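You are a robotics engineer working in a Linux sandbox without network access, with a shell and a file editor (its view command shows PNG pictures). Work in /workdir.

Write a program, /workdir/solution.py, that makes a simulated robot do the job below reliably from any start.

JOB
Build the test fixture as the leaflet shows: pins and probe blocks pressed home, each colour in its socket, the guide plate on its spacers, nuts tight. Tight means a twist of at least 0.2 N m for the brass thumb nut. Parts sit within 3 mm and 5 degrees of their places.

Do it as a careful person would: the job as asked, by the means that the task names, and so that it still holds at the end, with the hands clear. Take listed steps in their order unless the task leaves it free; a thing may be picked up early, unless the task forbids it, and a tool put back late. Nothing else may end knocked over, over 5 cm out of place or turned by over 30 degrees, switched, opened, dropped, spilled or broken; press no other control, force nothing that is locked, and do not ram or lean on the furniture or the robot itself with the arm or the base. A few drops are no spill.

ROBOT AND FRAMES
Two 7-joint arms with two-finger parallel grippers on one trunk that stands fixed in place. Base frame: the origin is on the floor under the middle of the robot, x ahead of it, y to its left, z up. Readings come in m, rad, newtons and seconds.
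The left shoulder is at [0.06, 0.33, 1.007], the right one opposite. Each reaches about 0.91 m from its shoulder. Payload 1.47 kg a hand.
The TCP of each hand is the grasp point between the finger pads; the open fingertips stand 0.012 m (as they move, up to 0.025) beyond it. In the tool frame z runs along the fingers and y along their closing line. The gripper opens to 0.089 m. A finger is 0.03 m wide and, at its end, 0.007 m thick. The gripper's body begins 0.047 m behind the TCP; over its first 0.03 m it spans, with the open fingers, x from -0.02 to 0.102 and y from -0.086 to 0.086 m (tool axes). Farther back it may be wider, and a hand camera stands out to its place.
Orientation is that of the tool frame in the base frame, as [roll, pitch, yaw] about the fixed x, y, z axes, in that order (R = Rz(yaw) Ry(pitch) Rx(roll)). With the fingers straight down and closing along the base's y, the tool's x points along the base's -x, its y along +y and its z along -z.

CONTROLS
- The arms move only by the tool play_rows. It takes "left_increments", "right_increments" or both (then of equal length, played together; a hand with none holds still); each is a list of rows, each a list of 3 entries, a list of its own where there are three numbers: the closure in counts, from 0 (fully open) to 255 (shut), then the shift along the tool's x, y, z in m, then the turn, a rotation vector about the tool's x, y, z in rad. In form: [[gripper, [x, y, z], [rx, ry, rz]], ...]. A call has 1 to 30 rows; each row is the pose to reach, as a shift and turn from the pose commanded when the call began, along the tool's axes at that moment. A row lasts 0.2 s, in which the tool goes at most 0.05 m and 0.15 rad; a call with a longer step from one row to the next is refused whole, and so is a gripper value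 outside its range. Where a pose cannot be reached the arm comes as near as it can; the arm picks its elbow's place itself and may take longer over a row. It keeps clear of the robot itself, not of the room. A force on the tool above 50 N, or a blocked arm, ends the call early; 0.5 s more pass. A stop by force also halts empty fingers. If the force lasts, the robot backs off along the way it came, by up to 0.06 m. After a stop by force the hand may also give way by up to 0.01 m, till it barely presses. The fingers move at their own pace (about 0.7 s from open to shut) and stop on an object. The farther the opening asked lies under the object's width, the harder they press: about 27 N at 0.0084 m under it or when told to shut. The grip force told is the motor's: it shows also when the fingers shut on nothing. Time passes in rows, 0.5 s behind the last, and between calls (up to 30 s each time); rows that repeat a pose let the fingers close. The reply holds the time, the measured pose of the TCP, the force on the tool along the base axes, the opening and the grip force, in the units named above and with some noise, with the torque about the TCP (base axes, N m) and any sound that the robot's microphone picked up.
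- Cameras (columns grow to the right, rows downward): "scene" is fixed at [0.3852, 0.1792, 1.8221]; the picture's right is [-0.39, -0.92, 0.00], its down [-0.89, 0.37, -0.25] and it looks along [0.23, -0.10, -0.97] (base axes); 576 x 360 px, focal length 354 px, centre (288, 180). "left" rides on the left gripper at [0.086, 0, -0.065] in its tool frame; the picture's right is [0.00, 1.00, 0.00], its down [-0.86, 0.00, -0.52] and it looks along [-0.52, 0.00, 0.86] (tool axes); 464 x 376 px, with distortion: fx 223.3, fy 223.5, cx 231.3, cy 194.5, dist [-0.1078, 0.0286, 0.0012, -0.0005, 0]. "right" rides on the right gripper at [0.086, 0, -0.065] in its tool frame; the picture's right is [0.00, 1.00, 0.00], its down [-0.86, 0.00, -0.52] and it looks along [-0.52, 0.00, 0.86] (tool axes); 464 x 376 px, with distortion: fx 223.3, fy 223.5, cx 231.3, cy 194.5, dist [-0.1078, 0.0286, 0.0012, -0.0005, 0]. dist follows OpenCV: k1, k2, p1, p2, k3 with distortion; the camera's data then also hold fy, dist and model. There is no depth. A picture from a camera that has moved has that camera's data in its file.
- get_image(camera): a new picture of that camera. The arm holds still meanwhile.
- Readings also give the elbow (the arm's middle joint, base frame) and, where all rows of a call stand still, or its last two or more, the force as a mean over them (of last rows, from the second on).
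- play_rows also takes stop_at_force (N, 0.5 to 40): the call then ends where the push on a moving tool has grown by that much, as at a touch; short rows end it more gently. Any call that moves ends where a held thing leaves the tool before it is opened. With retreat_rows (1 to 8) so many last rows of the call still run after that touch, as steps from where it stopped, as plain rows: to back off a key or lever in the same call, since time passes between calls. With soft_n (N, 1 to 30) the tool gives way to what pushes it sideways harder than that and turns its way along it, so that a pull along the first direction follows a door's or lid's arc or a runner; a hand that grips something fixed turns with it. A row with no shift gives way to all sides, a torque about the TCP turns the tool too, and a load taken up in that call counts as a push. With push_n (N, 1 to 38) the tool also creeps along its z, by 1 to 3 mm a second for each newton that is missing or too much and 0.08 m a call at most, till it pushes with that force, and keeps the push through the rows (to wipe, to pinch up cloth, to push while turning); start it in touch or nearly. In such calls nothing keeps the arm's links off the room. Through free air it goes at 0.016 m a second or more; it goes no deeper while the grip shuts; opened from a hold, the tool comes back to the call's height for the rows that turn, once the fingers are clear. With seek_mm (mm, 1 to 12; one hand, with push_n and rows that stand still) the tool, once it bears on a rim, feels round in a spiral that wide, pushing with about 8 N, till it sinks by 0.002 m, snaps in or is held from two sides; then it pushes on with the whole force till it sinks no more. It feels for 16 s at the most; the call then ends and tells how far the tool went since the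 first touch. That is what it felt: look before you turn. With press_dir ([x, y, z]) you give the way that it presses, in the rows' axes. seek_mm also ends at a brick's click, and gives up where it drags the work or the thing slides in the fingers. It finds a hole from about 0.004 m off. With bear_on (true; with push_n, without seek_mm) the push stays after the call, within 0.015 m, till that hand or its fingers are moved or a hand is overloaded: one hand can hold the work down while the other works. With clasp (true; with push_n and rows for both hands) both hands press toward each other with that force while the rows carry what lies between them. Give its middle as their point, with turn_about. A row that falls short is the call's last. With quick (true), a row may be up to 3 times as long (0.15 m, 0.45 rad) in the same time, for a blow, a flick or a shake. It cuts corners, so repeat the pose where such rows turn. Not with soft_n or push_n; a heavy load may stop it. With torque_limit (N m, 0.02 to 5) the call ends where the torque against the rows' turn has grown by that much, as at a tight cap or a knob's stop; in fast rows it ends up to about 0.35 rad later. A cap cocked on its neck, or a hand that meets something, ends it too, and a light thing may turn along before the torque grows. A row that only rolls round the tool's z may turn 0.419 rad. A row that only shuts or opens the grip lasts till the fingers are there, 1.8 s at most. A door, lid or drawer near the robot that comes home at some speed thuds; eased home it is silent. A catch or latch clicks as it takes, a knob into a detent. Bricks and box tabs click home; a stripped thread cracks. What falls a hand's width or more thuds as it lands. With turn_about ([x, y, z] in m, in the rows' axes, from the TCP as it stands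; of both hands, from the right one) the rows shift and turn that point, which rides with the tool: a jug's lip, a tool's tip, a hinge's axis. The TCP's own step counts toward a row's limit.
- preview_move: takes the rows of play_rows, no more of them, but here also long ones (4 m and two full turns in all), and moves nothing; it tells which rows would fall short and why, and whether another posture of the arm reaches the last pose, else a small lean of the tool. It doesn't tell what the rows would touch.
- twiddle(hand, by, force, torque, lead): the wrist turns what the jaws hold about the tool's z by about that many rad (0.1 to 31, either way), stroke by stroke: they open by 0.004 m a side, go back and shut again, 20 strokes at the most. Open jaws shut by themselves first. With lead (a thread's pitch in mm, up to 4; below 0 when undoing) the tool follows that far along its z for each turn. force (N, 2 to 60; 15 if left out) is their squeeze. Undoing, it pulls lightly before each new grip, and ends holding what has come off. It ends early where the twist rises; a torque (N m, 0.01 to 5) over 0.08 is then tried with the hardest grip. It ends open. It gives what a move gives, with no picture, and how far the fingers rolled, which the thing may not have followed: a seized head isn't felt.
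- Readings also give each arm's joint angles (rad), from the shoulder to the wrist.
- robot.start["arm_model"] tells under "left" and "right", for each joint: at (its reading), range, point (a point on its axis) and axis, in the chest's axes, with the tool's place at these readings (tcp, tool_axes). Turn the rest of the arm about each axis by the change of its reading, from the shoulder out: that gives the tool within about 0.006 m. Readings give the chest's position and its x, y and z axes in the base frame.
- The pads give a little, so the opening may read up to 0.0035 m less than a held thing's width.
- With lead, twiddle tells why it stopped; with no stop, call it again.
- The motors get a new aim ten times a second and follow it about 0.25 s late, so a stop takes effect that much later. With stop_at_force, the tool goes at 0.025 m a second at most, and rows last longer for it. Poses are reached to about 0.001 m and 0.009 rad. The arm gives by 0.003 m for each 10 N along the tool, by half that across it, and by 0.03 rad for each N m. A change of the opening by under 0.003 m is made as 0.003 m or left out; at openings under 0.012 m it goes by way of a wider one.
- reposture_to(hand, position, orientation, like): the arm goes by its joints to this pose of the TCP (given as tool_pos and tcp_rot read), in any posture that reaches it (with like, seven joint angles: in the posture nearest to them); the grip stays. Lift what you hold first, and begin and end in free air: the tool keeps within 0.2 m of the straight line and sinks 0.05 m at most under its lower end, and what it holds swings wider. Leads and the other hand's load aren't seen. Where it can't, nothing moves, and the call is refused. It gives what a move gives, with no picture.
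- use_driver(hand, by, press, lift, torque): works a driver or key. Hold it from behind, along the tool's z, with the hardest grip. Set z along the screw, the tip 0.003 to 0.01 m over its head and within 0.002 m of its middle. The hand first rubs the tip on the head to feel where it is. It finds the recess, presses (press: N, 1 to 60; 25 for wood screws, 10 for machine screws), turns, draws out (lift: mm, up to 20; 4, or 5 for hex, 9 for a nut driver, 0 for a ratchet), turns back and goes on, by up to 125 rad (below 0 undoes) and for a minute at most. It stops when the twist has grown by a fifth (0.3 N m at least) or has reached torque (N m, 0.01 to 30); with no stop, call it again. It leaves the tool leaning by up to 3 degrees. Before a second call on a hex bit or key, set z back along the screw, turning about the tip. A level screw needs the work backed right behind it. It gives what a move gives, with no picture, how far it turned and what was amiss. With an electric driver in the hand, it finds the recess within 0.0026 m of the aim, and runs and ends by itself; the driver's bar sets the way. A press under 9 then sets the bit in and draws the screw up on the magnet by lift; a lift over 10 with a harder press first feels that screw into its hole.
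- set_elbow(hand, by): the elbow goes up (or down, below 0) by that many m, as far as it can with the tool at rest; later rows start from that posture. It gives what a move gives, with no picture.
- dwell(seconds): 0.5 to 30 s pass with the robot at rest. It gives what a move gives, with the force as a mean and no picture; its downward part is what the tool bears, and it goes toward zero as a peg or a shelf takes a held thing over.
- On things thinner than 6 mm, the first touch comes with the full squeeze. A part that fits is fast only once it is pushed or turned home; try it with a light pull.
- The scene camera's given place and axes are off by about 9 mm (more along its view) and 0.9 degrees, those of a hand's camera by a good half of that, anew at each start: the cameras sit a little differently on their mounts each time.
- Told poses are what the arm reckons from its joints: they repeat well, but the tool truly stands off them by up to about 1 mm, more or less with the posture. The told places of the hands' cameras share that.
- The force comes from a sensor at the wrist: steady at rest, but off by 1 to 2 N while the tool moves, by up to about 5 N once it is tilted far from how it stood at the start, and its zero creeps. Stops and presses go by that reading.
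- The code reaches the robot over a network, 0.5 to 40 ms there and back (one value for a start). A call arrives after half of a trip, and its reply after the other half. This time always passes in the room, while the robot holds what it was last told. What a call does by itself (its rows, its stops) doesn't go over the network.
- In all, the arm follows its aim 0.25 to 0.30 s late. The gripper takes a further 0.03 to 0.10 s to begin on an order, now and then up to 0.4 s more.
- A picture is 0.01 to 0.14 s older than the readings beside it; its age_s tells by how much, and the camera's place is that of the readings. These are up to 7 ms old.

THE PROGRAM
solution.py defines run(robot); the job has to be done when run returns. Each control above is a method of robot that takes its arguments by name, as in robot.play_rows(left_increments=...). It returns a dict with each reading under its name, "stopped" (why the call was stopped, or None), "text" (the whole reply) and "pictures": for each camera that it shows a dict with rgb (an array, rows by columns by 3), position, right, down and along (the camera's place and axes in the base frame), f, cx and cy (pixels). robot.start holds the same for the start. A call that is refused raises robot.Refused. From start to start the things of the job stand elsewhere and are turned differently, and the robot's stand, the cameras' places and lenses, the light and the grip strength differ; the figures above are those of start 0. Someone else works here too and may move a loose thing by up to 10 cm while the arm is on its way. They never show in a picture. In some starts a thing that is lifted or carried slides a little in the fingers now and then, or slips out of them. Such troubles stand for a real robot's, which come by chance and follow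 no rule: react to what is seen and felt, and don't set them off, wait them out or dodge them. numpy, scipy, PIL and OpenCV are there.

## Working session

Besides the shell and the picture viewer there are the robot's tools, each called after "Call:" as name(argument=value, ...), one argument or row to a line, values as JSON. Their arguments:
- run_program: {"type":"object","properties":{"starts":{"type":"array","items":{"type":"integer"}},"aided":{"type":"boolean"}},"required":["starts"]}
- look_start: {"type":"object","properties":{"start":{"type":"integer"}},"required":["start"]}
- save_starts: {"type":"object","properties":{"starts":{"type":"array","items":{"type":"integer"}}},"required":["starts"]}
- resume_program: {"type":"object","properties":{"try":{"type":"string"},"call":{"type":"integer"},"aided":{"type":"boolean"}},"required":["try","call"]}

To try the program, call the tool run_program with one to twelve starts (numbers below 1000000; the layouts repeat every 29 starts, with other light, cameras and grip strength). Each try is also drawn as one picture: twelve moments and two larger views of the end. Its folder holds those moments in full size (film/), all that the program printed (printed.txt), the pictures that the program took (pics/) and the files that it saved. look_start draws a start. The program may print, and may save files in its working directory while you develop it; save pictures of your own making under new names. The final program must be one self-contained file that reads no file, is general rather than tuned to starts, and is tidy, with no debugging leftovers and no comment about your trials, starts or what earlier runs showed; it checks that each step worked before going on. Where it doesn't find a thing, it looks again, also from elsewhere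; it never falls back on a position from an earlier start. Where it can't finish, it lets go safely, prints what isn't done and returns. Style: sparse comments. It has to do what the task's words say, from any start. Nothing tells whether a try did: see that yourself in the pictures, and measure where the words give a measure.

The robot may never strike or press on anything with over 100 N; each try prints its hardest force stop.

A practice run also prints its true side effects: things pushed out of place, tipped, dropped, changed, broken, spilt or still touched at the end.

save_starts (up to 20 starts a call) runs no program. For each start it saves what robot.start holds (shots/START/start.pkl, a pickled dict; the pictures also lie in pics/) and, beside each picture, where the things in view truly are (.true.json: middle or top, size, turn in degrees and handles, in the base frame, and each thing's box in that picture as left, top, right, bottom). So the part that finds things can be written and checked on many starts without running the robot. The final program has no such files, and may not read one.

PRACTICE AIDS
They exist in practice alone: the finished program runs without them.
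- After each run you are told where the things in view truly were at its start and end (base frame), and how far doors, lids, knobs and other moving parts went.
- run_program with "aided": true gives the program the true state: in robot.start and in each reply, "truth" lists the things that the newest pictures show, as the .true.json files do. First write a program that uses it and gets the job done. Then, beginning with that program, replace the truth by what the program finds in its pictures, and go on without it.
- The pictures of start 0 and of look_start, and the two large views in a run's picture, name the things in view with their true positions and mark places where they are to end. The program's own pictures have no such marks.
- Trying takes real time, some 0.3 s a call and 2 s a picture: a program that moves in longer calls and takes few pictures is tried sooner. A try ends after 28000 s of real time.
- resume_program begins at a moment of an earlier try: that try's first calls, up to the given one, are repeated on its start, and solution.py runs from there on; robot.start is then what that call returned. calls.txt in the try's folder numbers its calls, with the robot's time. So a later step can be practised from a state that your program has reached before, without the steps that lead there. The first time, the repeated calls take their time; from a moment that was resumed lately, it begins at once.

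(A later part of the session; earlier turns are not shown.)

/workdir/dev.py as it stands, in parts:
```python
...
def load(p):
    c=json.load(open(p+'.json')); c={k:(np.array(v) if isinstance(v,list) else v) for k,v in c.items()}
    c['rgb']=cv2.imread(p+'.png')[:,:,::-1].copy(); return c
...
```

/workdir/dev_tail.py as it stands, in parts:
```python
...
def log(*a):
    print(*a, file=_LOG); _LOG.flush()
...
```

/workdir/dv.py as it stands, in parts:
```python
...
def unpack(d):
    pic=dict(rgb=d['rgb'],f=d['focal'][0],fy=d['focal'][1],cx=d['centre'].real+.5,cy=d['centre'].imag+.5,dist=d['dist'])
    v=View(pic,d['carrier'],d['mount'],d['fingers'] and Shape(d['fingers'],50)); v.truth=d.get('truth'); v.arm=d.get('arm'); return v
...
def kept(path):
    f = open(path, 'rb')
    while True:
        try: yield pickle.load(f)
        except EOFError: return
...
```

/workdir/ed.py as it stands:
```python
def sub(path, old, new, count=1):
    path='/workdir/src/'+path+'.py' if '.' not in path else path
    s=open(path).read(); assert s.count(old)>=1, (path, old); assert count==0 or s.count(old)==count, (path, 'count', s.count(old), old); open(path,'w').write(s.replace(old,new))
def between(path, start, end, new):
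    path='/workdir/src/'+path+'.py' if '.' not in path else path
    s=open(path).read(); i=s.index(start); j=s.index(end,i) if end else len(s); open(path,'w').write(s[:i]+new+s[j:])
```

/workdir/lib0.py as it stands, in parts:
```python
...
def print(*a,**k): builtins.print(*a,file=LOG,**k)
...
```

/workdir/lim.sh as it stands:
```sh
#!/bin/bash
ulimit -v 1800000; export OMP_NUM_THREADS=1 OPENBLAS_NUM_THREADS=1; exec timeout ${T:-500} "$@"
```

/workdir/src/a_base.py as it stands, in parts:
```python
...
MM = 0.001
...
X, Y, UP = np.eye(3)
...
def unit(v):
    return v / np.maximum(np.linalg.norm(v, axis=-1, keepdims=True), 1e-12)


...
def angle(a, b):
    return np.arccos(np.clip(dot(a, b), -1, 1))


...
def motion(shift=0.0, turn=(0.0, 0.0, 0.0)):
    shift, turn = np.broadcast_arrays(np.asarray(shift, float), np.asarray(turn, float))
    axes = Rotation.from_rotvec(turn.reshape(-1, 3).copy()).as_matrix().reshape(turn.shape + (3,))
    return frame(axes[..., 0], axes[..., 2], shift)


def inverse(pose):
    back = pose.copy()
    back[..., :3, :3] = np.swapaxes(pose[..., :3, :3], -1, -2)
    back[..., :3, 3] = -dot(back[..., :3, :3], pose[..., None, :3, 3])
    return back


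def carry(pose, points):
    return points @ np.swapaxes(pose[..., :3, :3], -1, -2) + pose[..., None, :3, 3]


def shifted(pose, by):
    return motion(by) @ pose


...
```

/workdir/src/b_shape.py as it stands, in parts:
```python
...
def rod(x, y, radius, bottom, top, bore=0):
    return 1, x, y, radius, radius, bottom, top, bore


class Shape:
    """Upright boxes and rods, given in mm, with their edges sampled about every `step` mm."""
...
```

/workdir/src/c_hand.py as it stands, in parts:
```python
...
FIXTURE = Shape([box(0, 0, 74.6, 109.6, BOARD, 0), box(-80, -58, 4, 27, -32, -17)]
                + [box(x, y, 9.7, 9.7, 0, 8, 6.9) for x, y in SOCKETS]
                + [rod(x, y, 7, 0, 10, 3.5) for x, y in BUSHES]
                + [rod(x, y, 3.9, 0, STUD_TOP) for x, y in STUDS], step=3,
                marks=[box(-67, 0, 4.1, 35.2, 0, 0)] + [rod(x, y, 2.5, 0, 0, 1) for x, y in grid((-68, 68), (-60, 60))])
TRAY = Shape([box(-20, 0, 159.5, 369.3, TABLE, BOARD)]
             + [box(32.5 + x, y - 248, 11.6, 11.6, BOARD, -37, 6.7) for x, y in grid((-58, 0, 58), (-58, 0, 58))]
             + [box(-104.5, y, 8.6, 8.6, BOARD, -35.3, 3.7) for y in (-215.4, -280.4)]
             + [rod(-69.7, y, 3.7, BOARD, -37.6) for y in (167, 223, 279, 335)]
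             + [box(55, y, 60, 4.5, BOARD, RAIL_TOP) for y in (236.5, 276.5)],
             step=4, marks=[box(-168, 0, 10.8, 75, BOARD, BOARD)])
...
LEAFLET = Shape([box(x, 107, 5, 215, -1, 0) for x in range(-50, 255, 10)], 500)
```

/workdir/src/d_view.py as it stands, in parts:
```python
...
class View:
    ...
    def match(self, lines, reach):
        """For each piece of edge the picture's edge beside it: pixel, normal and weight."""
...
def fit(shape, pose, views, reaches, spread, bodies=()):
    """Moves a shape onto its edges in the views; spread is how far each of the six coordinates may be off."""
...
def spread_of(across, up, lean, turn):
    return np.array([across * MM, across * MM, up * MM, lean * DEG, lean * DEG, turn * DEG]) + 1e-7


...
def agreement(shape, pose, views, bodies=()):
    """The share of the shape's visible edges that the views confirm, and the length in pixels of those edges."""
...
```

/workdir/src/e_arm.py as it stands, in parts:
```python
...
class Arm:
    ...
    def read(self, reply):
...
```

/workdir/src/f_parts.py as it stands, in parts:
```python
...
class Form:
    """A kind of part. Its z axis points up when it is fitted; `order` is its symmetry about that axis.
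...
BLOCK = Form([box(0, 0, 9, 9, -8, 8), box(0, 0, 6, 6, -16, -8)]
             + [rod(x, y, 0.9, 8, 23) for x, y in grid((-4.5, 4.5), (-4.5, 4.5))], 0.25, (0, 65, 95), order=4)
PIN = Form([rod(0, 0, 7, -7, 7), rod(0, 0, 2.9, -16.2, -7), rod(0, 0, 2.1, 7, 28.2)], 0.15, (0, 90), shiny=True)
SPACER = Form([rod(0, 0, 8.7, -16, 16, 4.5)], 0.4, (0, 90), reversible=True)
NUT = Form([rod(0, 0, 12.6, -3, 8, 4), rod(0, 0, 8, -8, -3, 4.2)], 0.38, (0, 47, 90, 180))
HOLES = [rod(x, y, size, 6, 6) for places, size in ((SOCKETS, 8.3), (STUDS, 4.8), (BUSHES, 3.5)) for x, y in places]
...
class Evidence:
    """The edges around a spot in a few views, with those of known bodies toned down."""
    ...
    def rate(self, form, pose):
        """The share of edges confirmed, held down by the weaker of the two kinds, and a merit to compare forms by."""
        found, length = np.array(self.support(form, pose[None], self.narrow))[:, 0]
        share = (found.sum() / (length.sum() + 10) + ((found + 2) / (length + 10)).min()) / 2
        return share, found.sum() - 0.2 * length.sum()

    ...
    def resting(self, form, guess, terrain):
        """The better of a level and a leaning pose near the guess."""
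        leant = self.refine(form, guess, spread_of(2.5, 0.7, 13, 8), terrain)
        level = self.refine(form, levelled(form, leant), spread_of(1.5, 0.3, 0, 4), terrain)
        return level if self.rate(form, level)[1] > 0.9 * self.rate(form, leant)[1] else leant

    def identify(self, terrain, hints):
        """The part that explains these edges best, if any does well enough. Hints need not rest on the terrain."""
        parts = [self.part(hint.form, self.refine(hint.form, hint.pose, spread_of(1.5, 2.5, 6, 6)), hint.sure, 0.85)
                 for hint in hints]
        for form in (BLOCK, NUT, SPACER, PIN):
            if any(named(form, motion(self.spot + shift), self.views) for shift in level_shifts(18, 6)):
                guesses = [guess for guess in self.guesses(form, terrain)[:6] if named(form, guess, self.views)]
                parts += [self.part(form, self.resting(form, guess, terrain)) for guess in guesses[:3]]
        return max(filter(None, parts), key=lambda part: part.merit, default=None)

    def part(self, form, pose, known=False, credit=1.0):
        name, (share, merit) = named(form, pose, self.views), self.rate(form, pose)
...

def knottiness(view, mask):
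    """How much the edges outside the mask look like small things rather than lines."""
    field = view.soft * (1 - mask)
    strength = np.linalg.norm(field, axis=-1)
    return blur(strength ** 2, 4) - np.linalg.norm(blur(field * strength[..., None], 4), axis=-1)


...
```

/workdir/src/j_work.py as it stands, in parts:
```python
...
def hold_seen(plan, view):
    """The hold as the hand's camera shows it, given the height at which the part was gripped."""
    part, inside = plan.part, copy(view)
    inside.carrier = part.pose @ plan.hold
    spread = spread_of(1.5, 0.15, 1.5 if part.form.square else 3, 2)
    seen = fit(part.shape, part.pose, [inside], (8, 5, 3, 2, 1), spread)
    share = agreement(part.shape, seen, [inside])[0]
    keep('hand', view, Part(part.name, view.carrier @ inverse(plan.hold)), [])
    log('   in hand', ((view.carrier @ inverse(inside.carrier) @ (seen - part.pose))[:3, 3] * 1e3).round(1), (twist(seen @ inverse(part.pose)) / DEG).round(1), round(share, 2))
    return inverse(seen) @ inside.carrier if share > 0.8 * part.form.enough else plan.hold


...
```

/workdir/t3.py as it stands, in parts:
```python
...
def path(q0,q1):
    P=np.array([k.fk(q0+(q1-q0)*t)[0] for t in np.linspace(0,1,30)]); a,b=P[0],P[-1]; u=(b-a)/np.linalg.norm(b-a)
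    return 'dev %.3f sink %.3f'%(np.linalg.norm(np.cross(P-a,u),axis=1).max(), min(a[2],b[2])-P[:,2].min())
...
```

```bash
cd /workdir && sed -n 1603,1680p runs/041_start104/log.txt | grep -v "pic \|truth" | sed 's/ q=\[[^]]*\]//; s/press_dir=\[[^]]*\] //' | cut -c1-260 | grep -n "seek\|lowered\|pressed\|stop_at\|revised" ; grep -h -A8 "lowered" runs/041_start104/log.txt | sed -n '/lowered 10.7/,+8p' | sed 's/ q=\[[^]]*\]//; s/press_dir=\[[^]]*\] //' | cut -c1-200
```

```text
6:  #1027 t=1732 l play 2 stop_at_force=4 p=[0.6207, 0.1402, 0.8717] op=0.0253 F=[-1.1, -1.2, 0.0] stopped in row 1 (left hand): the force on the tool changed by as much as was asked; the commanded pose now lies on the row's line, as far along as the tool got 
7:   lowered 10.7 [0.2 0.6]
8:  #1028 t=1750 l play 3 push_n=5 seek_mm=3 p=[0.6197, 0.1405, 0.8644] op=0.0249 F=[-1.6, 7.9, 4.6]  
9:   pressed 3.4 [-0.8  0.9] 0
14:   revised 6.4 [ 0.4048 -0.085   0.7698]
21:  #1039 t=1771 l play 2 stop_at_force=4 p=[0.3964, -0.0909, 0.796] op=0.0249 F=[-0.3, 0.4, 0.1] stopped in row 2 (left hand): the force on the tool changed by as much as was asked; the commanded pose now lies on the row's line, as far along as the tool got 
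22:   lowered 1.4 [-0.6 -0.4]
32:  #1048 t=1779 l play 2 stop_at_force=5 p=[0.4056, -0.0959, 0.7869] op=0.0369 F=[-0.3, 0.1, -0.2]  
43:   revised 50.0 [0.6022 0.1215 0.8565]
49:  #1061 t=1803 l play 2 stop_at_force=4 p=[0.6111, 0.136, 0.8785] op=0.0249 F=[-0.3, -0.8, -0.5] stopped in row 1 (left hand): the force on the tool changed by as much as was asked; the commanded pose now lies on the row's line, as far along as the tool got 
50:   lowered 11.2 [0.6 0.4]
51:  #1062 t=1806 l play 3 push_n=5 seek_mm=3 p=[0.6094, 0.1362, 0.8713] op=0.0249 F=[-0.2, -1.0, -0.3] stopped in row 3 (left hand): it sank and bears again, or is held from two sides; the commanded pose is now the measured one 
52:   pressed 4.0 [-1.1  0.6] 0
54:   revised 50.0 [0.6022 0.1215 0.8565]
60:  #1068 t=1822 l play 2 stop_at_force=4 p=[0.6114, 0.1353, 0.8793] op=0.0249 F=[-0.2, -0.7, -0.7] stopped in row 1 (left hand): the force on the tool changed by as much as was asked; the commanded pose now lies on the row's line, as far along as the tool got 
61:   lowered 11.5 [1.2 0.1]
62:  #1069 t=1839 l play 3 push_n=5 seek_mm=3 p=[0.6118, 0.1352, 0.8793] op=0.0249 F=[1.4, -0.1, 4.4]  
63:   pressed 11.5 [ 1.6 -0. ] 0
65:   revised 50.0 [0.6022 0.1215 0.8565]
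   lowered 10.7 [0.2 0.6]
  #1028 t=1750 l play 3 push_n=5 seek_mm=3 p=[0.6197, 0.1405, 0.8644] op=0.0249 F=[-1.6, 7.9, 4.6]  
   pressed 3.4 [-0.8  0.9] 0
  #1029 t=1751 l play 2 p=[0.6181, 0.1354, 0.8792] op=0.0249 F=[-1.0, -0.7, -2.5]  
  #1030 t=1752 l play 1 p=[0.6195, 0.1356, 0.8819] op=0.0249 F=[-0.1, -0.8, -1.4]  
  #1031 t=1752 l play 1 p=[0.6195, 0.1355, 0.8818] op=0.0249 F=[0.0, -0.7, -1.3]  
  #1032 t=1753 l play 2 p=[0.6192, 0.1407, 0.8829] op=0.0249 F=[0.1, -0.9, -1.3]  
   revised 6.4 [ 0.4048 -0.085   0.7698]
  #1033 t=1767 l play 19 p=[0.3972, -0.0868, 0.8058] op=0.0249 F=[-0.2, -0.1, -0.7]  
```

```bash
cd /workdir && cat > n1.py <<'E'
import re,glob
for d in sorted(glob.glob('runs/03[2-9]_start*')+glob.glob('runs/04*_start*')):
    try: L=open(d+'/log.txt').read().split('\n')
    except: continue
    cur=None;out=[]
    for l in L:
        if l.startswith('>> plan'): cur=l
        if cur and cur.startswith('>> plan nut'):
            m=re.match(r'\s+in hand (\[.*?\]) (\[.*?\]) (\S+)',l)
            if m: ih=m.group(1)
            m=re.match(r'\s+lowered (\S+)',l)
            if m: lo=m.group(1)
            m=re.match(r'\s+pressed (\S+) (\[.*\])',l)
            if m: out.append(f"{re.search(r'a-?[0-9]+',cur.split(']',1)[1]).group(0)}:{lo}>{m.group(1)}({max(abs(float(x)) for x in m.group(2)[1:-1].split()):.1f})")
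    if out: print(d[5:],' '.join(out[:9]))
E
python3 n1.py
```

```text
032_start15 a0:5.7>-0.9(1.3) a10:1.9>1.9(0.7)
032_start18 a0:4.7>-0.6(0.8) a20:5.7>0.0(0.7)
032_start21 a15:6.0>0.2(0.2)
032_start23 a10:2.0>1.7(0.8)
035_start36 a15:1.5>1.5(0.3) a0:1.2>1.2(0.3)
035_start46 a-5:0.3>0.3(0.8) a-10:5.7>-0.3(0.5) a-10:0.8>0.8(0.8) a-15:0.6>0.6(0.1)
035_start49 a40:-0.3>-0.3(0.7) a-70:4.8>-0.6(1.4)
037_start65 a10:1.3>1.3(0.1) a10:1.0>1.0(0.3) a0:1.2>1.2(0.8) a30:1.0>1.0(0.5)
037_start69 a20:3.3>3.0(2.0) a10:0.3>0.3(0.3) a90:2.4>2.4(1.0) a20:0.8>0.8(0.5)
037_start83 a5:1.3>1.3(0.4) a30:1.4>1.4(0.5) a80:8.4>2.8(1.1) a20:5.2>-0.1(0.4)
038_start30 a5:0.5>0.5(0.1)
038_start32 a10:1.0>1.0(0.3)
038_start37 a20:0.3>0.3(0.2)
039_start100 a15:1.1>1.1(0.4) a0:0.3>0.3(0.9) a15:0.1>0.1(0.2) a10:6.1>0.3(0.1)
039_start102 a30:0.9>0.9(0.2) a0:5.8>-0.4(1.1) a0:0.8>0.8(0.2) a15:1.1>1.1(0.2)
039_start87 a-40:5.7>0.5(0.9) a0:5.8>-0.2(0.6) a5:0.7>0.7(0.4) a30:1.3>1.3(0.6)
039_start88 a5:1.2>1.2(0.3) a-5:1.0>1.0(0.3) a0:0.8>0.8(0.4) a80:1.7>1.7(0.4)
039_start90 a50:1.5>1.5(0.0) a-5:0.4>0.4(0.5) a0:5.2>-1.2(2.4) a40:2.2>2.2(0.6)
039_start95 a0:1.1>1.1(0.1) a-50:1.4>1.4(1.0) a80:8.7>2.4(0.5) a30:0.4>0.4(0.4)
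041_start104 a-5:1.3>1.3(0.6) a-10:3.4>0.3(0.3) a-10:7.0>0.9(0.9) a50:10.7>3.4(0.9) a60:11.2>4.0(1.1) a60:11.5>11.5(1.6) a60:12.0>4.5(3.2) a60:11.7>11.6(2.4) a60:11.6>6.6(6.9)
041_start107 a10:1.7>1.7(0.5) a0:0.4>0.4(0.8) a-15:0.6>0.6(0.7) a60:4.4>3.1(1.1) a60:10.7>5.0(1.0) a60:12.3>5.7(2.3) a60:13.1>6.4(1.1) a60:13.0>6.4(1.9) a60:13.4>6.9(2.5)
041_start110 a20:0.9>0.9(0.1) a80:1.9>1.9(0.3) a15:1.0>1.0(0.2) a5:0.9>0.9(0.4)
041_start114 a5:1.4>1.4(0.6) a0:0.2>0.2(0.5) a15:1.0>1.0(0.2) a20:0.9>0.9(0.2)
041_start89 a30:1.1>1.1(0.4) a0:0.5>0.5(0.3) a5:0.1>0.1(1.0) a10:4.6>-0.4(0.5)
041_start99 a30:0.9>0.9(0.7) a-5:1.0>1.0(1.1) a0:0.8>0.8(0.6) a90:3.3>-1.9(0.9) a50:9.1>0.8(1.1) a15:-5.9>-5.9(0.5) a15:13.7>13.7(2.1) a15:13.4>13.5(3.3) a15:13.4>13.2(3.3)
```

```bash
cd /workdir && cat > n2.py <<'E'
from dv import *
import sys
# collect nut views from kept files
out=[]
for d in sorted(glob.glob('runs/03[2-9]_start*')+glob.glob('runs/04*_start*')):
    if not os.path.exists(d+'/kept.pkl'): continue
    prev=None
    try:
        for k in kept(d+'/kept.pkl'):
            if k['name']=='nut':
                k['run']=d[5:]; k['prev']=prev
                if k['tag']=='confirm': prev=k['pose']
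                k['view']['rgb']=cv2.imencode('.png',k['view']['rgb'])[1]
                out.append(k)
    except Exception as e: print(d,e)
pickle.dump(out,open('data/nuts.pkl','wb')); print(len(out),sum(k['tag']=='hand' for k in out))
print([t for k in out for t in k['view']['truth'] or [] if 'nut' in t['name']][:2])
E
T=500 ./lim.sh python3 n2.py
```

```text
572 289
[{'name': 'brass thumb nut', 'centre': [0.588, -0.212, 0.85], 'size': [0.025, 0.025, 0.016], 'yaw': -46.0, 'tilt': 0, 'foot_top_z': [0.842, 0.858]}, {'name': 'brass thumb nut', 'centre': [0.446, 0.085, 0.762], 'size': [0.025, 0.025, 0.016], 'yaw': 98.0, 'tilt': 90, 'foot_top_z': [0.745, 0.78]}]
```

```bash
cd /workdir && cat > n3.py <<'E'
from dv import *
K=pickle.load(open('data/nuts.pkl','rb'))
def view_of(k):
    d=dict(k['view']); d['rgb']=cv2.imdecode(d['rgb'],1); return unpack(d)
if __name__=='__main__':
  last=None;rows=[]
  for k in K:
    first=k['tag']=='hand' and last=='confirm'; last=k['tag']
    if not first or k['prev'] is None: continue
    v=view_of(k); hold=inverse(k['pose'])@v.carrier
    pick=k['prev']; inside=copy(v); inside.carrier=pick@hold
    los=unit(k['pose'][:3,3]-v.eye); face=np.degrees(angle(los,-k['pose'][:3,2]))
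    r=[]
    for rad,up in ((12.6,.15),(12.6,.03),(13.0,.15),(13.0,.03)):
        sh=Shape([rod(0,0,rad,-3,8,4),rod(0,0,8,-8,-3,4.2)],1.5)
        seen=fit(sh,pick,[inside],(8,5,3,2,1),spread_of(1.5,up,3,2))
        d=(inverse(pick)@seen)[:3,3]*1e3; r+= [d[2],np.hypot(*d[:2]),np.degrees(angle(seen[:3,2],pick[:3,2])),agreement(sh,seen,[inside])[0]*10]
    rows.append((face,np.degrees(np.arccos(pick[2,2].clip(-1,1))),k['run'],k['n'],r))
  rows.sort(key=lambda r:r[0])
  for f,t,run,n,r in rows[:26]: print(f'{run:13} {n:5} face {f:3.0f} tilt {t:3.0f}',' | '.join(' '.join(f'{x:4.1f}' for x in r[i:i+4]) for i in range(0,16,4)))
  R=np.array([r[4] for r in rows[26:]]); print(len(R)); print(np.median(R,0)); print(np.percentile(np.abs(R),90,axis=0))
E
T=500 ./lim.sh python3 n3.py
```

```text
041_start99    1068 face   1 tilt  14 -0.1  0.5  0.4  5.2 | -0.1  0.5  0.4  5.2 | -0.2  0.8  0.3  3.9 | -0.2  0.8  0.4  3.9
039_start90     705 face   3 tilt  47  0.0  0.1  1.2  7.3 | -0.0  0.1  1.1  7.3 | -0.4  0.4  1.0  7.9 | -0.4  0.4  1.0  7.9
035_start49    1427 face   4 tilt   0  0.0  0.5  1.9  7.5 |  0.0  0.5  1.9  7.5 | -0.0  0.2  2.0  7.7 | -0.0  0.2  2.0  7.7
039_start90     854 face   4 tilt  45  0.3  0.3  1.8  6.6 |  0.3  0.3  1.8  6.6 | -0.0  0.0  1.0  6.7 | -0.0  0.0  1.0  6.7
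041_start104   1211 face   5 tilt  90  1.7  0.3  4.0  7.9 |  1.6  0.2  4.6  7.9 | -0.6  0.2  2.7  7.8 | -0.6  0.2  3.2  7.8
041_start104   1179 face   6 tilt  90  2.4  0.3  3.2  8.5 |  2.3  0.3  3.7  8.5 |  0.1  0.4  1.1  8.5 | -0.1  0.2  1.6  8.6
041_start104   1022 face   8 tilt  90  0.8  0.5  4.8  8.6 |  1.1  0.5  5.9  8.5 | -1.0  0.4  7.2  8.4 | -0.7  0.4  8.0  8.2
035_start49    1013 face   9 tilt   0  0.0  0.6  1.6  6.0 |  0.0  0.6  1.6  6.0 |  0.0  0.4  2.4  7.2 |  0.0  0.4  2.4  7.1
041_start99    1305 face  10 tilt   0 -0.0  0.4  2.9  4.1 | -0.0  0.4  2.9  4.0 |  0.0  0.8  2.4  4.3 | -0.0  0.8  2.5  4.3
041_start104   1056 face  12 tilt  90  2.6  0.4  4.7  9.0 |  2.3  0.4  5.4  9.0 |  0.8  0.2  3.2  9.0 |  0.8  0.2  3.1  9.0
041_start104   1117 face  13 tilt  90  2.6  0.3  4.9  8.9 |  2.4  0.3  5.3  8.9 |  0.7  0.2  3.1  8.9 |  0.8  0.1  2.7  8.9
041_start107   1003 face  16 tilt  90  1.2  0.1  4.4  8.1 |  1.2  0.1  4.4  8.1 | -0.3  0.0  0.8  7.8 | -0.3  0.0  0.9  7.8
039_start87    1017 face  16 tilt   0  0.0  0.8  1.8  6.0 |  0.0  0.8  1.8  6.0 | -0.0  0.5  1.0  6.2 | -0.0  0.5  1.0  6.2
037_start65     925 face  17 tilt   0  0.0  0.7  2.9  6.6 |  0.0  0.7  2.9  6.6 | -0.0  0.5  1.1  6.8 | -0.0  0.5  1.1  6.8
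039_start95     835 face  18 tilt   0  0.0  0.2  2.4  6.2 |  0.0  0.2  2.4  6.2 | -0.0  0.2  0.4  6.7 | -0.0  0.2  0.4  6.7
032_start15     946 face  19 tilt   0  0.0  0.4  0.9  6.4 |  0.0  0.4  0.9  6.4 | -0.0  0.8  1.3  6.8 | -0.0  0.8  1.3  6.8
037_start83     865 face  19 tilt   0  0.0  0.2  3.1  5.5 |  0.0  0.3  3.2  5.5 | -0.0  0.2  0.2  5.9 | -0.0  0.2  0.2  5.9
041_start89     683 face  19 tilt   0  0.0  0.4  1.7  5.4 |  0.0  0.4  1.7  5.4 | -0.0  0.2  0.4  5.8 | -0.0  0.2  0.4  5.8
035_start36     952 face  20 tilt   0  0.0  0.2  2.4  5.8 |  0.0  0.2  2.4  5.8 | -0.0  0.6  1.5  5.5 | -0.0  0.6  1.6  5.4
041_start99     846 face  20 tilt   0  0.0  1.0  0.2  4.9 |  0.0  1.0  0.2  4.9 |  0.0  0.6  1.0  5.8 |  0.0  0.6  1.0  5.8
039_start102   1214 face  20 tilt   0  0.0  0.5  1.6  5.2 |  0.0  0.5  1.5  5.2 |  0.0  0.5  0.5  5.6 |  0.0  0.5  0.5  5.6
032_start23    2062 face  25 tilt  90 -2.8  0.1  1.2  5.7 | -3.0  0.0  1.4  5.7 | -3.6  0.1  1.2  5.5 | -3.5  0.1  1.3  5.5
035_start49    1364 face  25 tilt   0  0.0  0.3  1.0  6.5 |  0.0  0.3  1.0  6.5 | -0.0  0.5  0.2  6.2 | -0.0  0.5  0.2  6.2
035_start49    1245 face  26 tilt   0  0.0  0.3  0.4  6.1 |  0.0  0.4  0.4  6.1 | -0.0  0.7  0.3  6.0 | -0.0  0.7  0.3  6.0
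035_start49    1789 face  26 tilt   0  0.0  0.1  0.6  7.3 |  0.0  0.1  0.6  7.3 | -0.0  0.3  0.1  7.5 | -0.0  0.3  0.1  7.5
037_start69    1224 face  27 tilt   0  0.0  0.7  2.4  6.4 |  0.0  0.8  2.5  6.3 |  0.0  0.5  0.9  6.8 |  0.0  0.5  0.9  6.8
103
[ 0.05  0.39  2.18  7.02  0.    0.4   2.21  6.99 -0.01  0.39  0.94  7.11 -0.    0.39  0.96  7.11]
[0.39 1.07 3.78 8.26 0.39 1.17 4.03 8.26 0.54 1.06 4.28 8.24 0.57 1.05 4.38 8.24]
```

```bash
cd /workdir && cat > n4.py <<'E'
from n3 import *
S=[];last=None
for k in K:
    first=k['tag']=='hand' and last=='confirm'; last=k['tag']
    if first and k['prev'] is not None:
        v=view_of(k); hold=inverse(k['pose'])@v.carrier; v.carrier=k['prev']@hold; 
        v.rgb=v.rgb[...,:1].astype(np.uint8); S.append((v,k['prev']))
S=S[::2]+[s for s in S[1::2] if s[1][2,2]<.5]
print(len(S))
def score(rad=13,hub=8,step=-3,bore=4,bore2=4.2,top=8):
    sh=Shape([rod(0,0,rad,step,top,bore),rod(0,0,hub,-8,step,bore2)],1.5); A=[];T=[];Z=[]
    for v,p in S:
        seen=fit(sh,p,[v],(8,5,3,2,1),spread_of(1.5,.15,3,2)); a,l=agreement(sh,seen,[v]); A.append(a); T.append(np.degrees(angle(seen[:3,2],p[:3,2])))
        if abs(p[2,2])<.5: Z.append((inverse(p)@seen)[2,3]*1e3)
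    print(rad,hub,step,bore,top,'share %.4f tilt %.2f'%(np.mean(A),np.median(T)),np.round(Z,1))
for r in (12.8,13,13.2): score(rad=r)
for h in (7.5,8.5): score(hub=h)
for s in (-4,-2): score(step=s)
for b in (3.6,4.4,4.8): score(bore=b)
E
T=560 ./lim.sh python3 n4.py
```

```text
74
12.8 8 -3 4 8 share 0.6457 tilt 1.49 [-0.2 -3.  -2.2 -0.2 -0.2 -0.3  0.7  1.9 -0.8  0.   1.7  0.6  0.4 -0.4 -0.3 -2.2  0.7  0.2 -0.4 -3.3  1.6  1.8  1.2]
13 8 -3 4 8 share 0.6485 tilt 1.06 [-0.4 -3.1 -2.1  0.3 -1.  -0.3  0.5  1.7 -1.  -1.   0.7 -0.6 -0.3 -0.6 -0.4 -2.2  0.6  0.2 -0.5 -3.6  1.3  0.8  0.1]
13.2 8 -3 4 8 share 0.6353 tilt 1.16 [-0.5 -3.1 -1.9  0.4 -1.3 -0.3  0.4  1.5 -1.1 -1.8 -0.2 -1.9 -1.  -0.8 -0.4 -2.2  0.5  0.2 -0.5 -1.9  1.1 -0.2 -1.2]
13 7.5 -3 4 8 share 0.6540 tilt 1.05 [-0.4 -3.1 -2.1  0.4 -1.  -0.3  0.5  1.7 -1.  -1.   0.7 -0.6 -0.3 -0.6 -0.4 -2.2  0.6  0.2 -4.2 -3.6  1.3  0.8  0.1]
13 8.5 -3 4 8 share 0.6490 tilt 1.00 [-0.4 -3.1 -2.1 -1.3 -1.  -0.2  0.5  1.7 -1.  -1.   0.7 -0.6 -0.3 -0.6 -0.4 -2.2  0.6  0.2 -0.1 -3.6  1.3  0.8  0.1]
13 8 -4 4 8 share 0.6289 tilt 1.06 [-0.4 -1.6 -0.9 -1.5 -1.  -0.2  0.6  1.6 -1.  -1.   0.7 -0.6 -0.3 -0.6 -0.2 -1.9 -1.4  0.2 -3.7 -1.8  1.3  0.8  0. ]
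13 8 -2 4 8 share 0.6247 tilt 0.98 [-0.1 -3.2 -2.3  0.4 -1.1 -0.3  0.5  1.6 -1.  -0.9  0.7 -0.6 -0.3 -0.6 -0.5 -1.9  0.6  0.3  0.8 -3.6  1.3  0.8  0.1]
13 8 -3 3.6 8 share 0.6370 tilt 1.02 [-0.7 -3.1 -2.1 -1.3 -1.2 -0.3  0.6  1.7 -1.  -0.8  0.6 -0.7 -0.4 -0.7 -0.4 -2.3 -1.1  0.2 -0.5 -3.6  1.4  0.7  0. ]
13 8 -3 4.4 8 share 0.6505 tilt 0.86 [-0.4 -3.1 -2.1 -1.1 -0.5 -0.3  0.5  1.6 -1.  -1.2  0.5 -1.1 -0.6 -0.7 -0.4 -2.2  0.5  0.2 -0.5 -3.6  1.3  0.5 -0.2]
13 8 -3 4.8 8 share 0.6434 tilt 0.85 [-1.3 -3.1 -2.1 -1.2 -0.4 -0.3  0.5  1.6 -1.  -0.8  0.5 -0.9 -0.5 -0.7 -0.4 -2.2 -0.1  0.2 -0.5 -3.5  1.3  0.6 -0.1]
```

```bash
cd /workdir && python3 - <<'E'
from ed import *
sub('f_parts',"NUT = Form([rod(0, 0, 12.6, -3, 8, 4), rod(0, 0, 8, -8, -3, 4.2)], 0.38, (0, 47, 90, 180))","NUT = Form([rod(0, 0, 13, -3, 8, 4.4), rod(0, 0, 8, -8, -3, 4.4)], 0.38, (0, 47, 90, 180))")
E
cat > n5.py <<'E'
from n3 import *
B=dict(FIXTURE=FIXTURE,TRAY=TRAY,LEAFLET=LEAFLET); B.update({n+'.shape':globals()[n].shape for n in 'PLATE PIN BLOCK NUT SPACER'.split()})
TWIN=motion(5*MM*UP,np.pi*X)
rows=[]
for k in K:
    if abs(k['pose'][2,2])>.8 and not (k['tag']=='hand' and k['prev'] is not None and abs(k['prev'][2,2])<.8) and k['run']!='041_start99': continue
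    v=view_of(k); bodies=[(B[n],p) for n,p in k['bodies']]
    ev=Evidence(k['pose'][:3,3],{v:0},bodies); r=[]
    for p in (k['pose'],k['pose']@TWIN):
        q=fit(NUT.shape,p,[v],(5,3,2,1),spread_of(1.5,1,3,3),bodies); r+=list(ev.rate(NUT,q))
    los=unit(k['pose'][:3,3]-v.eye); face=np.degrees(angle(los,-k['pose'][:3,2]))
    t=[t['tilt'] for t in v.truth or [] if 'nut' in t['name'] and np.linalg.norm(t['centre']-k['pose'][:3,3])<.02]
    if k['run']=='041_start104' and k['n']>1075 : continue
    print(f"{k['run'][1:]:12} {k['n']:4} {k['tag'][:4]} tilt {np.degrees(np.arccos(k['pose'][2,2].clip(-1,1))):3.0f} face {face:3.0f}  {r[0]:.2f} {r[1]:4.0f} | {r[2]:.2f} {r[3]:4.0f}",'<<<'*(r[3]>r[1]),t or '')
E
T=560 ./lim.sh python3 n5.py
```

```text
Traceback (most recent call last):
  File "/workdir/n5.py", line 14, in <module>
    print(f"{k['run'][1:]:12} {k['n']:4} {k['tag'][:4]} tilt {np.degrees(np.arccos(k['pose'][2,2].clip(-1,1))):3.0f} face {face:3.0f}  {r[0]:.2f} {r[1]:4.0f} | {r[2]:.2f} {r[3]:4.0f}",'<<<'*(r[3]>r[1]),t or '')
                                                                                                                                                                                        ~~~~~^^~~~~~~~~~~
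TypeError: can't multiply sequence by non-int of type 'numpy.bool'
```

```bash
cd /workdir && sed -i "s/'<<<'\*(r\[3\]>r\[1\])/'<<<'*int(r[3]>r[1])/" n5.py && T=560 ./lim.sh python3 n5.py
```

```text
32_start23   1288 conf tilt  90 face  50  0.07  -32 | 0.06  -32 <<< 
32_start23   1298 conf tilt  90 face  50  0.28   29 | 0.16   -6  
32_start23   1305 hand tilt  90 face  35  0.21    5 | 0.20    7 <<< 
32_start23   1311 conf tilt  90 face  50  0.26   22 | 0.19   -2  
32_start23   1315 conf tilt  90 face 117  0.13  -11 | 0.08  -20  
32_start23   1331 conf tilt  90 face  56  0.29   31 | 0.18   -4  
32_start23   1338 hand tilt  90 face  43  0.25   27 | 0.22   14  
32_start23   1344 conf tilt  90 face  57  0.12  -17 | 0.09  -31  
32_start23   1347 conf tilt  90 face  71  0.02  -28 | 0.07  -26 <<< 
32_start23   1802 conf tilt  80 face  79  0.18    2 | 0.23   10 <<< 
32_start23   1833 conf tilt  89 face  54  0.20    9 | 0.09  -28  
32_start23   1840 hand tilt  90 face  42  0.21    7 | 0.12  -27  
32_start23   1846 conf tilt  90 face  54  0.26   24 | 0.12  -23  
32_start23   1849 conf tilt  90 face  54  0.34   41 | 0.23   16  
32_start23   1856 hand tilt  90 face  41  0.24   18 | 0.21    9  
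32_start23   1862 conf tilt  90 face  52  0.25   17 | 0.13  -16  
32_start23   1873 conf tilt  90 face  54  0.25   18 | 0.17   -4  
32_start23   1880 hand tilt  90 face  41  0.32   60 | 0.50  172 <<< 
32_start23   1886 conf tilt  90 face  54  0.18    0 | 0.10  -28  
32_start23   1892 conf tilt  90 face 117  0.15  -11 | 0.14  -12  
32_start23   1899 hand tilt  90 face 128  0.06  -46 | 0.01  -41 <<< 
32_start23   1905 conf tilt  90 face 119  0.24   20 | 0.14   -2  
32_start23   1909 conf tilt  90 face  70  0.13   -4 | 0.08  -23  
32_start23   1916 hand tilt  90 face  62  0.07  -29 | -0.01  -29  
32_start23   1922 conf tilt  90 face  70  0.04  -28 | 0.10  -22 <<< 
32_start23   1937 conf tilt  90 face  90  0.13  -19 | 0.19    5 <<< 
32_start23   1951 conf tilt  90 face 127  0.15   -8 | 0.08  -19  
32_start23   1958 hand tilt  90 face 140  -0.01  -77 | 0.05  -32 <<< 
32_start23   1964 conf tilt  90 face 130  0.24   20 | 0.13   -8  
32_start23   1967 conf tilt  90 face  64  0.14   -3 | 0.20    8 <<< 
32_start23   1974 hand tilt  90 face  53  -0.01  -53 | -0.02  -75  
32_start23   1988 hand tilt  90 face  53  0.37   81 | 0.57  187 <<< 
32_start23   2016 conf tilt 106 face 113  0.08  -27 | 0.05  -25 <<< 
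32_start23   2026 conf tilt  87 face  66  -0.04  -14 | -0.10  -32  
32_start23   2055 conf tilt  90 face  42  0.48   78 | 0.36   68  
32_start23   2062 hand tilt  90 face  25  0.37   85 | 0.62  191 <<< 
32_start23   2068 conf tilt  90 face  39  0.52   90 | 0.69  202 <<< 
35_start49   1079 conf tilt  90 face 104  0.52   84 | 0.32   31  
35_start49   1086 hand tilt   0 face 109  0.52  117 | 0.32   55  
37_start69    928 hand tilt  90 face  90  0.57  149 | 0.29   68  
37_start69    933 hand tilt  90 face  92  0.39   86 | 0.28   46  
37_start69    939 conf tilt  90 face  91  0.39   67 | 0.34   37  
37_start69    944 conf tilt  90 face 108  0.25   15 | 0.16   -5  
37_start69   1020 conf tilt  96 face  57  0.74  136 | 0.45   78  
37_start69   1027 hand tilt   0 face  44  0.53  155 | 0.29  110  
37_start69   1030 hand tilt   0 face  36  0.52  149 | 0.27  102  
37_start83    904 conf tilt  92 face  49  0.73  145 | 0.44   87  
37_start83    912 hand tilt   0 face  34  0.51  152 | 0.34  107  
38_start37     94 conf tilt  90 face  57  0.70  123 | 0.42   63  
39_start87    827 conf tilt  45 face  71  0.51   96 | 0.33   59  
39_start87    834 hand tilt   0 face  80  0.57   99 | 0.15   41  
39_start88    881 conf tilt  89 face  48  0.69  118 | 0.45   76  [90]
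39_start88    888 hand tilt   0 face  35  0.48  112 | 0.26   74  
39_start90    696 conf tilt  47 face  14  0.62  141 | 0.41  109  
39_start90    705 hand tilt   0 face   3  0.45  112 | 0.28  105  
39_start90    847 conf tilt  45 face   8  0.53  138 | 0.36  115  
39_start90    854 hand tilt   0 face   4  0.45  107 | 0.28   77  
39_start95    723 conf tilt  45 face  79  0.61  108 | 0.34   72  [47]
39_start95    731 hand tilt   0 face  91  0.62  193 | 0.17   87  
39_start95    776 conf tilt  89 face  48  0.72  136 | 0.48   93  
39_start95    783 hand tilt   0 face  34  0.52  132 | 0.28   91  
41_start104  1015 conf tilt  90 face  37  0.56  114 | 0.38   87  
41_start104  1022 hand tilt   0 face   8  0.55  201 | 0.36  171  
41_start104  1025 hand tilt   0 face  13  0.57  207 | 0.37  168  
41_start104  1037 hand tilt  90 face  13  0.45  139 | 0.22   66  
41_start104  1043 conf tilt  90 face  34  0.56  111 | 0.37   79  
41_start104  1046 conf tilt  90 face  33  0.60  117 | 0.41   93  
41_start104  1056 hand tilt   0 face  12  0.55  182 | 0.37  155  
41_start104  1059 hand tilt   0 face   8  0.55  180 | 0.40  158  
41_start104  1066 hand tilt   0 face   8  0.55  170 | 0.38  151  
41_start104  1073 hand tilt   0 face   7  0.55  170 | 0.37  143  
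41_start107   995 conf tilt  90 face  33  0.70  134 | 0.43   89  
41_start107  1003 hand tilt   0 face  16  0.49  130 | 0.43  119  
41_start107  1006 hand tilt   0 face  12  0.52  140 | 0.41  132  
41_start107  1024 hand tilt   0 face  10  0.51  135 | 0.40  129  
41_start107  1033 hand tilt   0 face   7  0.51  133 | 0.39  125  
41_start107  1048 hand tilt   0 face   6  0.50  126 | 0.38  124  
41_start107  1056 hand tilt   0 face   6  0.49  122 | 0.39  122 <<< 
41_start107  1072 hand tilt   0 face   6  0.49  122 | 0.35  104  
41_start107  1107 conf tilt  90 face  28  0.29   28 | 0.13  -22  
41_start107  1110 conf tilt  90 face  33  0.35   42 | 0.35   61 <<< 
41_start110   878 conf tilt  90 face  47  0.70  133 | 0.45   85  
41_start110   887 hand tilt   0 face  32  0.42  101 | 0.34   64  
41_start110   890 hand tilt   0 face  28  0.40   89 | 0.30   40  
41_start99    839 conf tilt   0 face  15  0.32   64 | 0.28   50  
41_start99    846 hand tilt   0 face  20  0.40   95 | 0.19   34  
41_start99    852 conf tilt   0 face  14  0.58  131 | 0.37   99  
41_start99    890 conf tilt   0 face  35  -0.07  -57 | -0.08  -90  
41_start99    900 conf tilt   0 face  39  0.67  117 | 0.45   85  
41_start99    907 hand tilt   0 face  52  0.52  147 | 0.34   75  
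41_start99    913 conf tilt   0 face  38  0.77  152 | 0.53  123  
41_start99    948 conf tilt   0 face  35  0.68  127 | 0.42   78  
41_start99    955 hand tilt   0 face  47  0.50  125 | 0.36   77  
41_start99    961 conf tilt   0 face  34  0.69  123 | 0.45   86  
41_start99   1009 conf tilt   0 face  28  0.64  115 | 0.44   79  
41_start99   1034 conf tilt  90 face  55  0.64  102 | 0.56  123 <<< 
41_start99   1041 hand tilt   0 face  43  0.43  108 | 0.48  231 <<< 
41_start99   1048 conf tilt   0 face  30  0.40   55 | 0.28   47  
41_start99   1051 conf tilt   0 face  42  0.03  -39 | -0.02  -67  
41_start99   1061 conf tilt  14 face   4  0.44  100 | 0.28   79  
41_start99   1068 hand tilt   0 face   1  0.23   36 | 0.29  102 <<< 
41_start99   1075 conf tilt   0 face   2  0.41   82 | 0.30   86 <<< 
41_start99   1169 conf tilt   5 face  27  0.67  128 | 0.63  174 <<< 
41_start99   1176 hand tilt   0 face  35  0.39   84 | 0.18  109 <<< 
41_start99   1179 hand tilt   0 face  30  0.38   82 | 0.28  127 <<< 
41_start99   1185 conf tilt   0 face  22  0.41   50 | 0.37   61 <<< 
41_start99   1188 conf tilt   0 face  23  0.60  111 | 0.53  135 <<< 
41_start99   1195 hand tilt   0 face  32  0.32   55 | 0.21   12  
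41_start99   1213 hand tilt   0 face  29  0.31   52 | 0.26   36  
41_start99   1228 hand tilt   0 face  30  0.34   66 | 0.28   35  
41_start99   1245 hand tilt   0 face  30  0.33   59 | 0.32   60 <<< 
41_start99   1257 hand tilt   0 face  30  0.34   64 | 0.27   58  
41_start99   1270 hand tilt   0 face  30  0.36   77 | 0.21   51  
41_start99   1281 hand tilt   0 face  30  0.34   67 | 0.29   85 <<< 
41_start99   1294 conf tilt   0 face  22  0.59  112 | 0.49  140 <<< 
41_start99   1298 conf tilt   0 face   7  0.35   64 | 0.22   17  
41_start99   1305 hand tilt   0 face  10  0.31   58 | 0.29   71 <<< 
41_start99   1311 conf tilt   0 face   5  0.41  103 | 0.25   75  
```

```bash
cd /workdir && cp -r src src_bak_041 && python3 - <<'E'
from ed import *
sub('f_parts','''        return max(filter(None, parts), key=lambda part: part.merit, default=None)

    def part(''','''        best = max(filter(None, parts), key=lambda part: part.merit, default=None)
        twin = best and best.form is NUT and self.part(NUT, self.resting(NUT, overturned(best.pose), terrain))
        return twin if twin and twin.merit > best.merit else best

    def part(''')
sub('f_parts','''def knottiness(''','''def overturned(nut):
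    """The pose in which a nut looks much the same, but has its hub on the other side."""
    twin = nut @ motion(5 * MM * UP, np.pi * X)
    return shifted(twin, (carry(nut, NUT.skin)[:, 2].min() - carry(twin, NUT.skin)[:, 2].min()) * UP)


def knottiness(''')
sub('j_work','''    spread = spread_of(1.5, 0.15, 1.5 if part.form.square else 3, 2)
    seen = fit(part.shape, part.pose, [inside], (8, 5, 3, 2, 1), spread)
''','''    spread, reaches = spread_of(1.5, 0.15, 1.5 if part.form.square else 3, 2), (8, 5, 3, 2, 1)
    seen = fit(part.shape, part.pose, [inside], reaches, spread)
    if part.form is NUT:
        twin = fit(part.shape, overturned(part.pose), [inside], reaches, spread)
        merit, twin_merit = (Evidence(part.place, {inside: 0}, ()).rate(NUT, pose)[1] for pose in (seen, twin))
        log('   twin', round(merit), round(twin_merit))
        if twin_merit > max(1.2 * merit + 15, 80):
            part.pose = seen = twin
''')
E
cat > n6.py <<'E'
from n3 import *
last=None;R=[]
for k in K:
    first=k['tag']=='hand' and last=='confirm'; last=k['tag']
    if not first or k['prev'] is None: continue
    v=view_of(k); hold=inverse(k['pose'])@v.carrier; p=k['prev']; v.carrier=p@hold
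    r=[];sh=[]
    for q in (p,overturned(p)):
        s=fit(NUT.shape,q,[v],(8,5,3,2,1),spread_of(1.5,.15,3,2)); r.append(Evidence(p[:3,3],{v:0},()).rate(NUT,s)[1]); sh.append(agreement(NUT.shape,s,[v])[0])
    R.append((r[1]-1.2*r[0]-15,k['run'],k['n'],np.degrees(np.arccos(p[2,2].clip(-1,1))),np.degrees(angle(unit(p[:3,3]-v.eye),-p[:3,2])),r,sh))
R.sort(key=lambda r:-r[0])
for m,run,n,t,f,r,sh in R[:24]: print(f'{m:5.0f} {run:13} {n:5} tilt {t:3.0f} face {f:3.0f}',np.round(r),np.round(sh,2))
print(len(R))
E
T=560 ./lim.sh python3 n6.py
```

```text
  172 032_start18     728 tilt 180 face 109 [-51. 126.] [0.03 0.64]
  143 032_start23    1958 tilt  90 face 140 [-65.  80.] [0.02 0.65]
   91 041_start99    1068 tilt  14 face   1 [ 36. 150.] [0.4  0.62]
   86 041_start99    1041 tilt  90 face  43 [107. 230.] [0.63 0.79]
   83 032_start23    2062 tilt  90 face  25 [ 71. 184.] [0.53 0.68]
   82 032_start23    1880 tilt  90 face  41 [ 62. 171.] [0.47 0.63]
   74 032_start23    1840 tilt  89 face  42 [ 78. 183.] [0.52 0.66]
   63 032_start23    1338 tilt  90 face  43 [ 30. 115.] [0.34 0.46]
   21 041_start99    1305 tilt   0 face  10 [ 58. 105.] [0.45 0.44]
   -2 032_start23    1899 tilt  90 face 128 [-45. -42.] [0.04 0.01]
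   -4 032_start23    1856 tilt  90 face  41 [16. 30.] [0.26 0.26]
  -10 039_start87     834 tilt  45 face  80 [ 89. 112.] [0.62 0.52]
  -10 041_start99    1195 tilt   0 face  32 [54. 69.] [0.42 0.39]
  -11 032_start23    1916 tilt  90 face  62 [-28. -30.] [0.04 0.08]
  -12 032_start23    1305 tilt  90 face  35 [4. 9.] [0.18 0.21]
  -40 032_start23    1974 tilt  90 face  53 [-43. -76.] [-0.01 -0.02]
  -40 041_start104   1211 tilt  90 face   5 [125. 124.] [0.79 0.5 ]
  -44 039_start90     705 tilt  47 face   3 [111. 105.] [0.8  0.49]
  -52 035_start49    1549 tilt   0 face  75 [ 13. -22.] [0.3  0.13]
  -55 041_start107   1003 tilt  90 face  16 [130. 116.] [0.79 0.5 ]
  -63 035_start49    1364 tilt   0 face  25 [86. 55.] [0.64 0.35]
  -64 035_start49    1427 tilt   0 face   4 [118.  92.] [0.77 0.46]
  -64 035_start36     952 tilt   0 face  20 [82. 48.] [0.55 0.33]
  -65 041_start99    1176 tilt   5 face  35 [83. 51.] [0.55 0.34]
129
```

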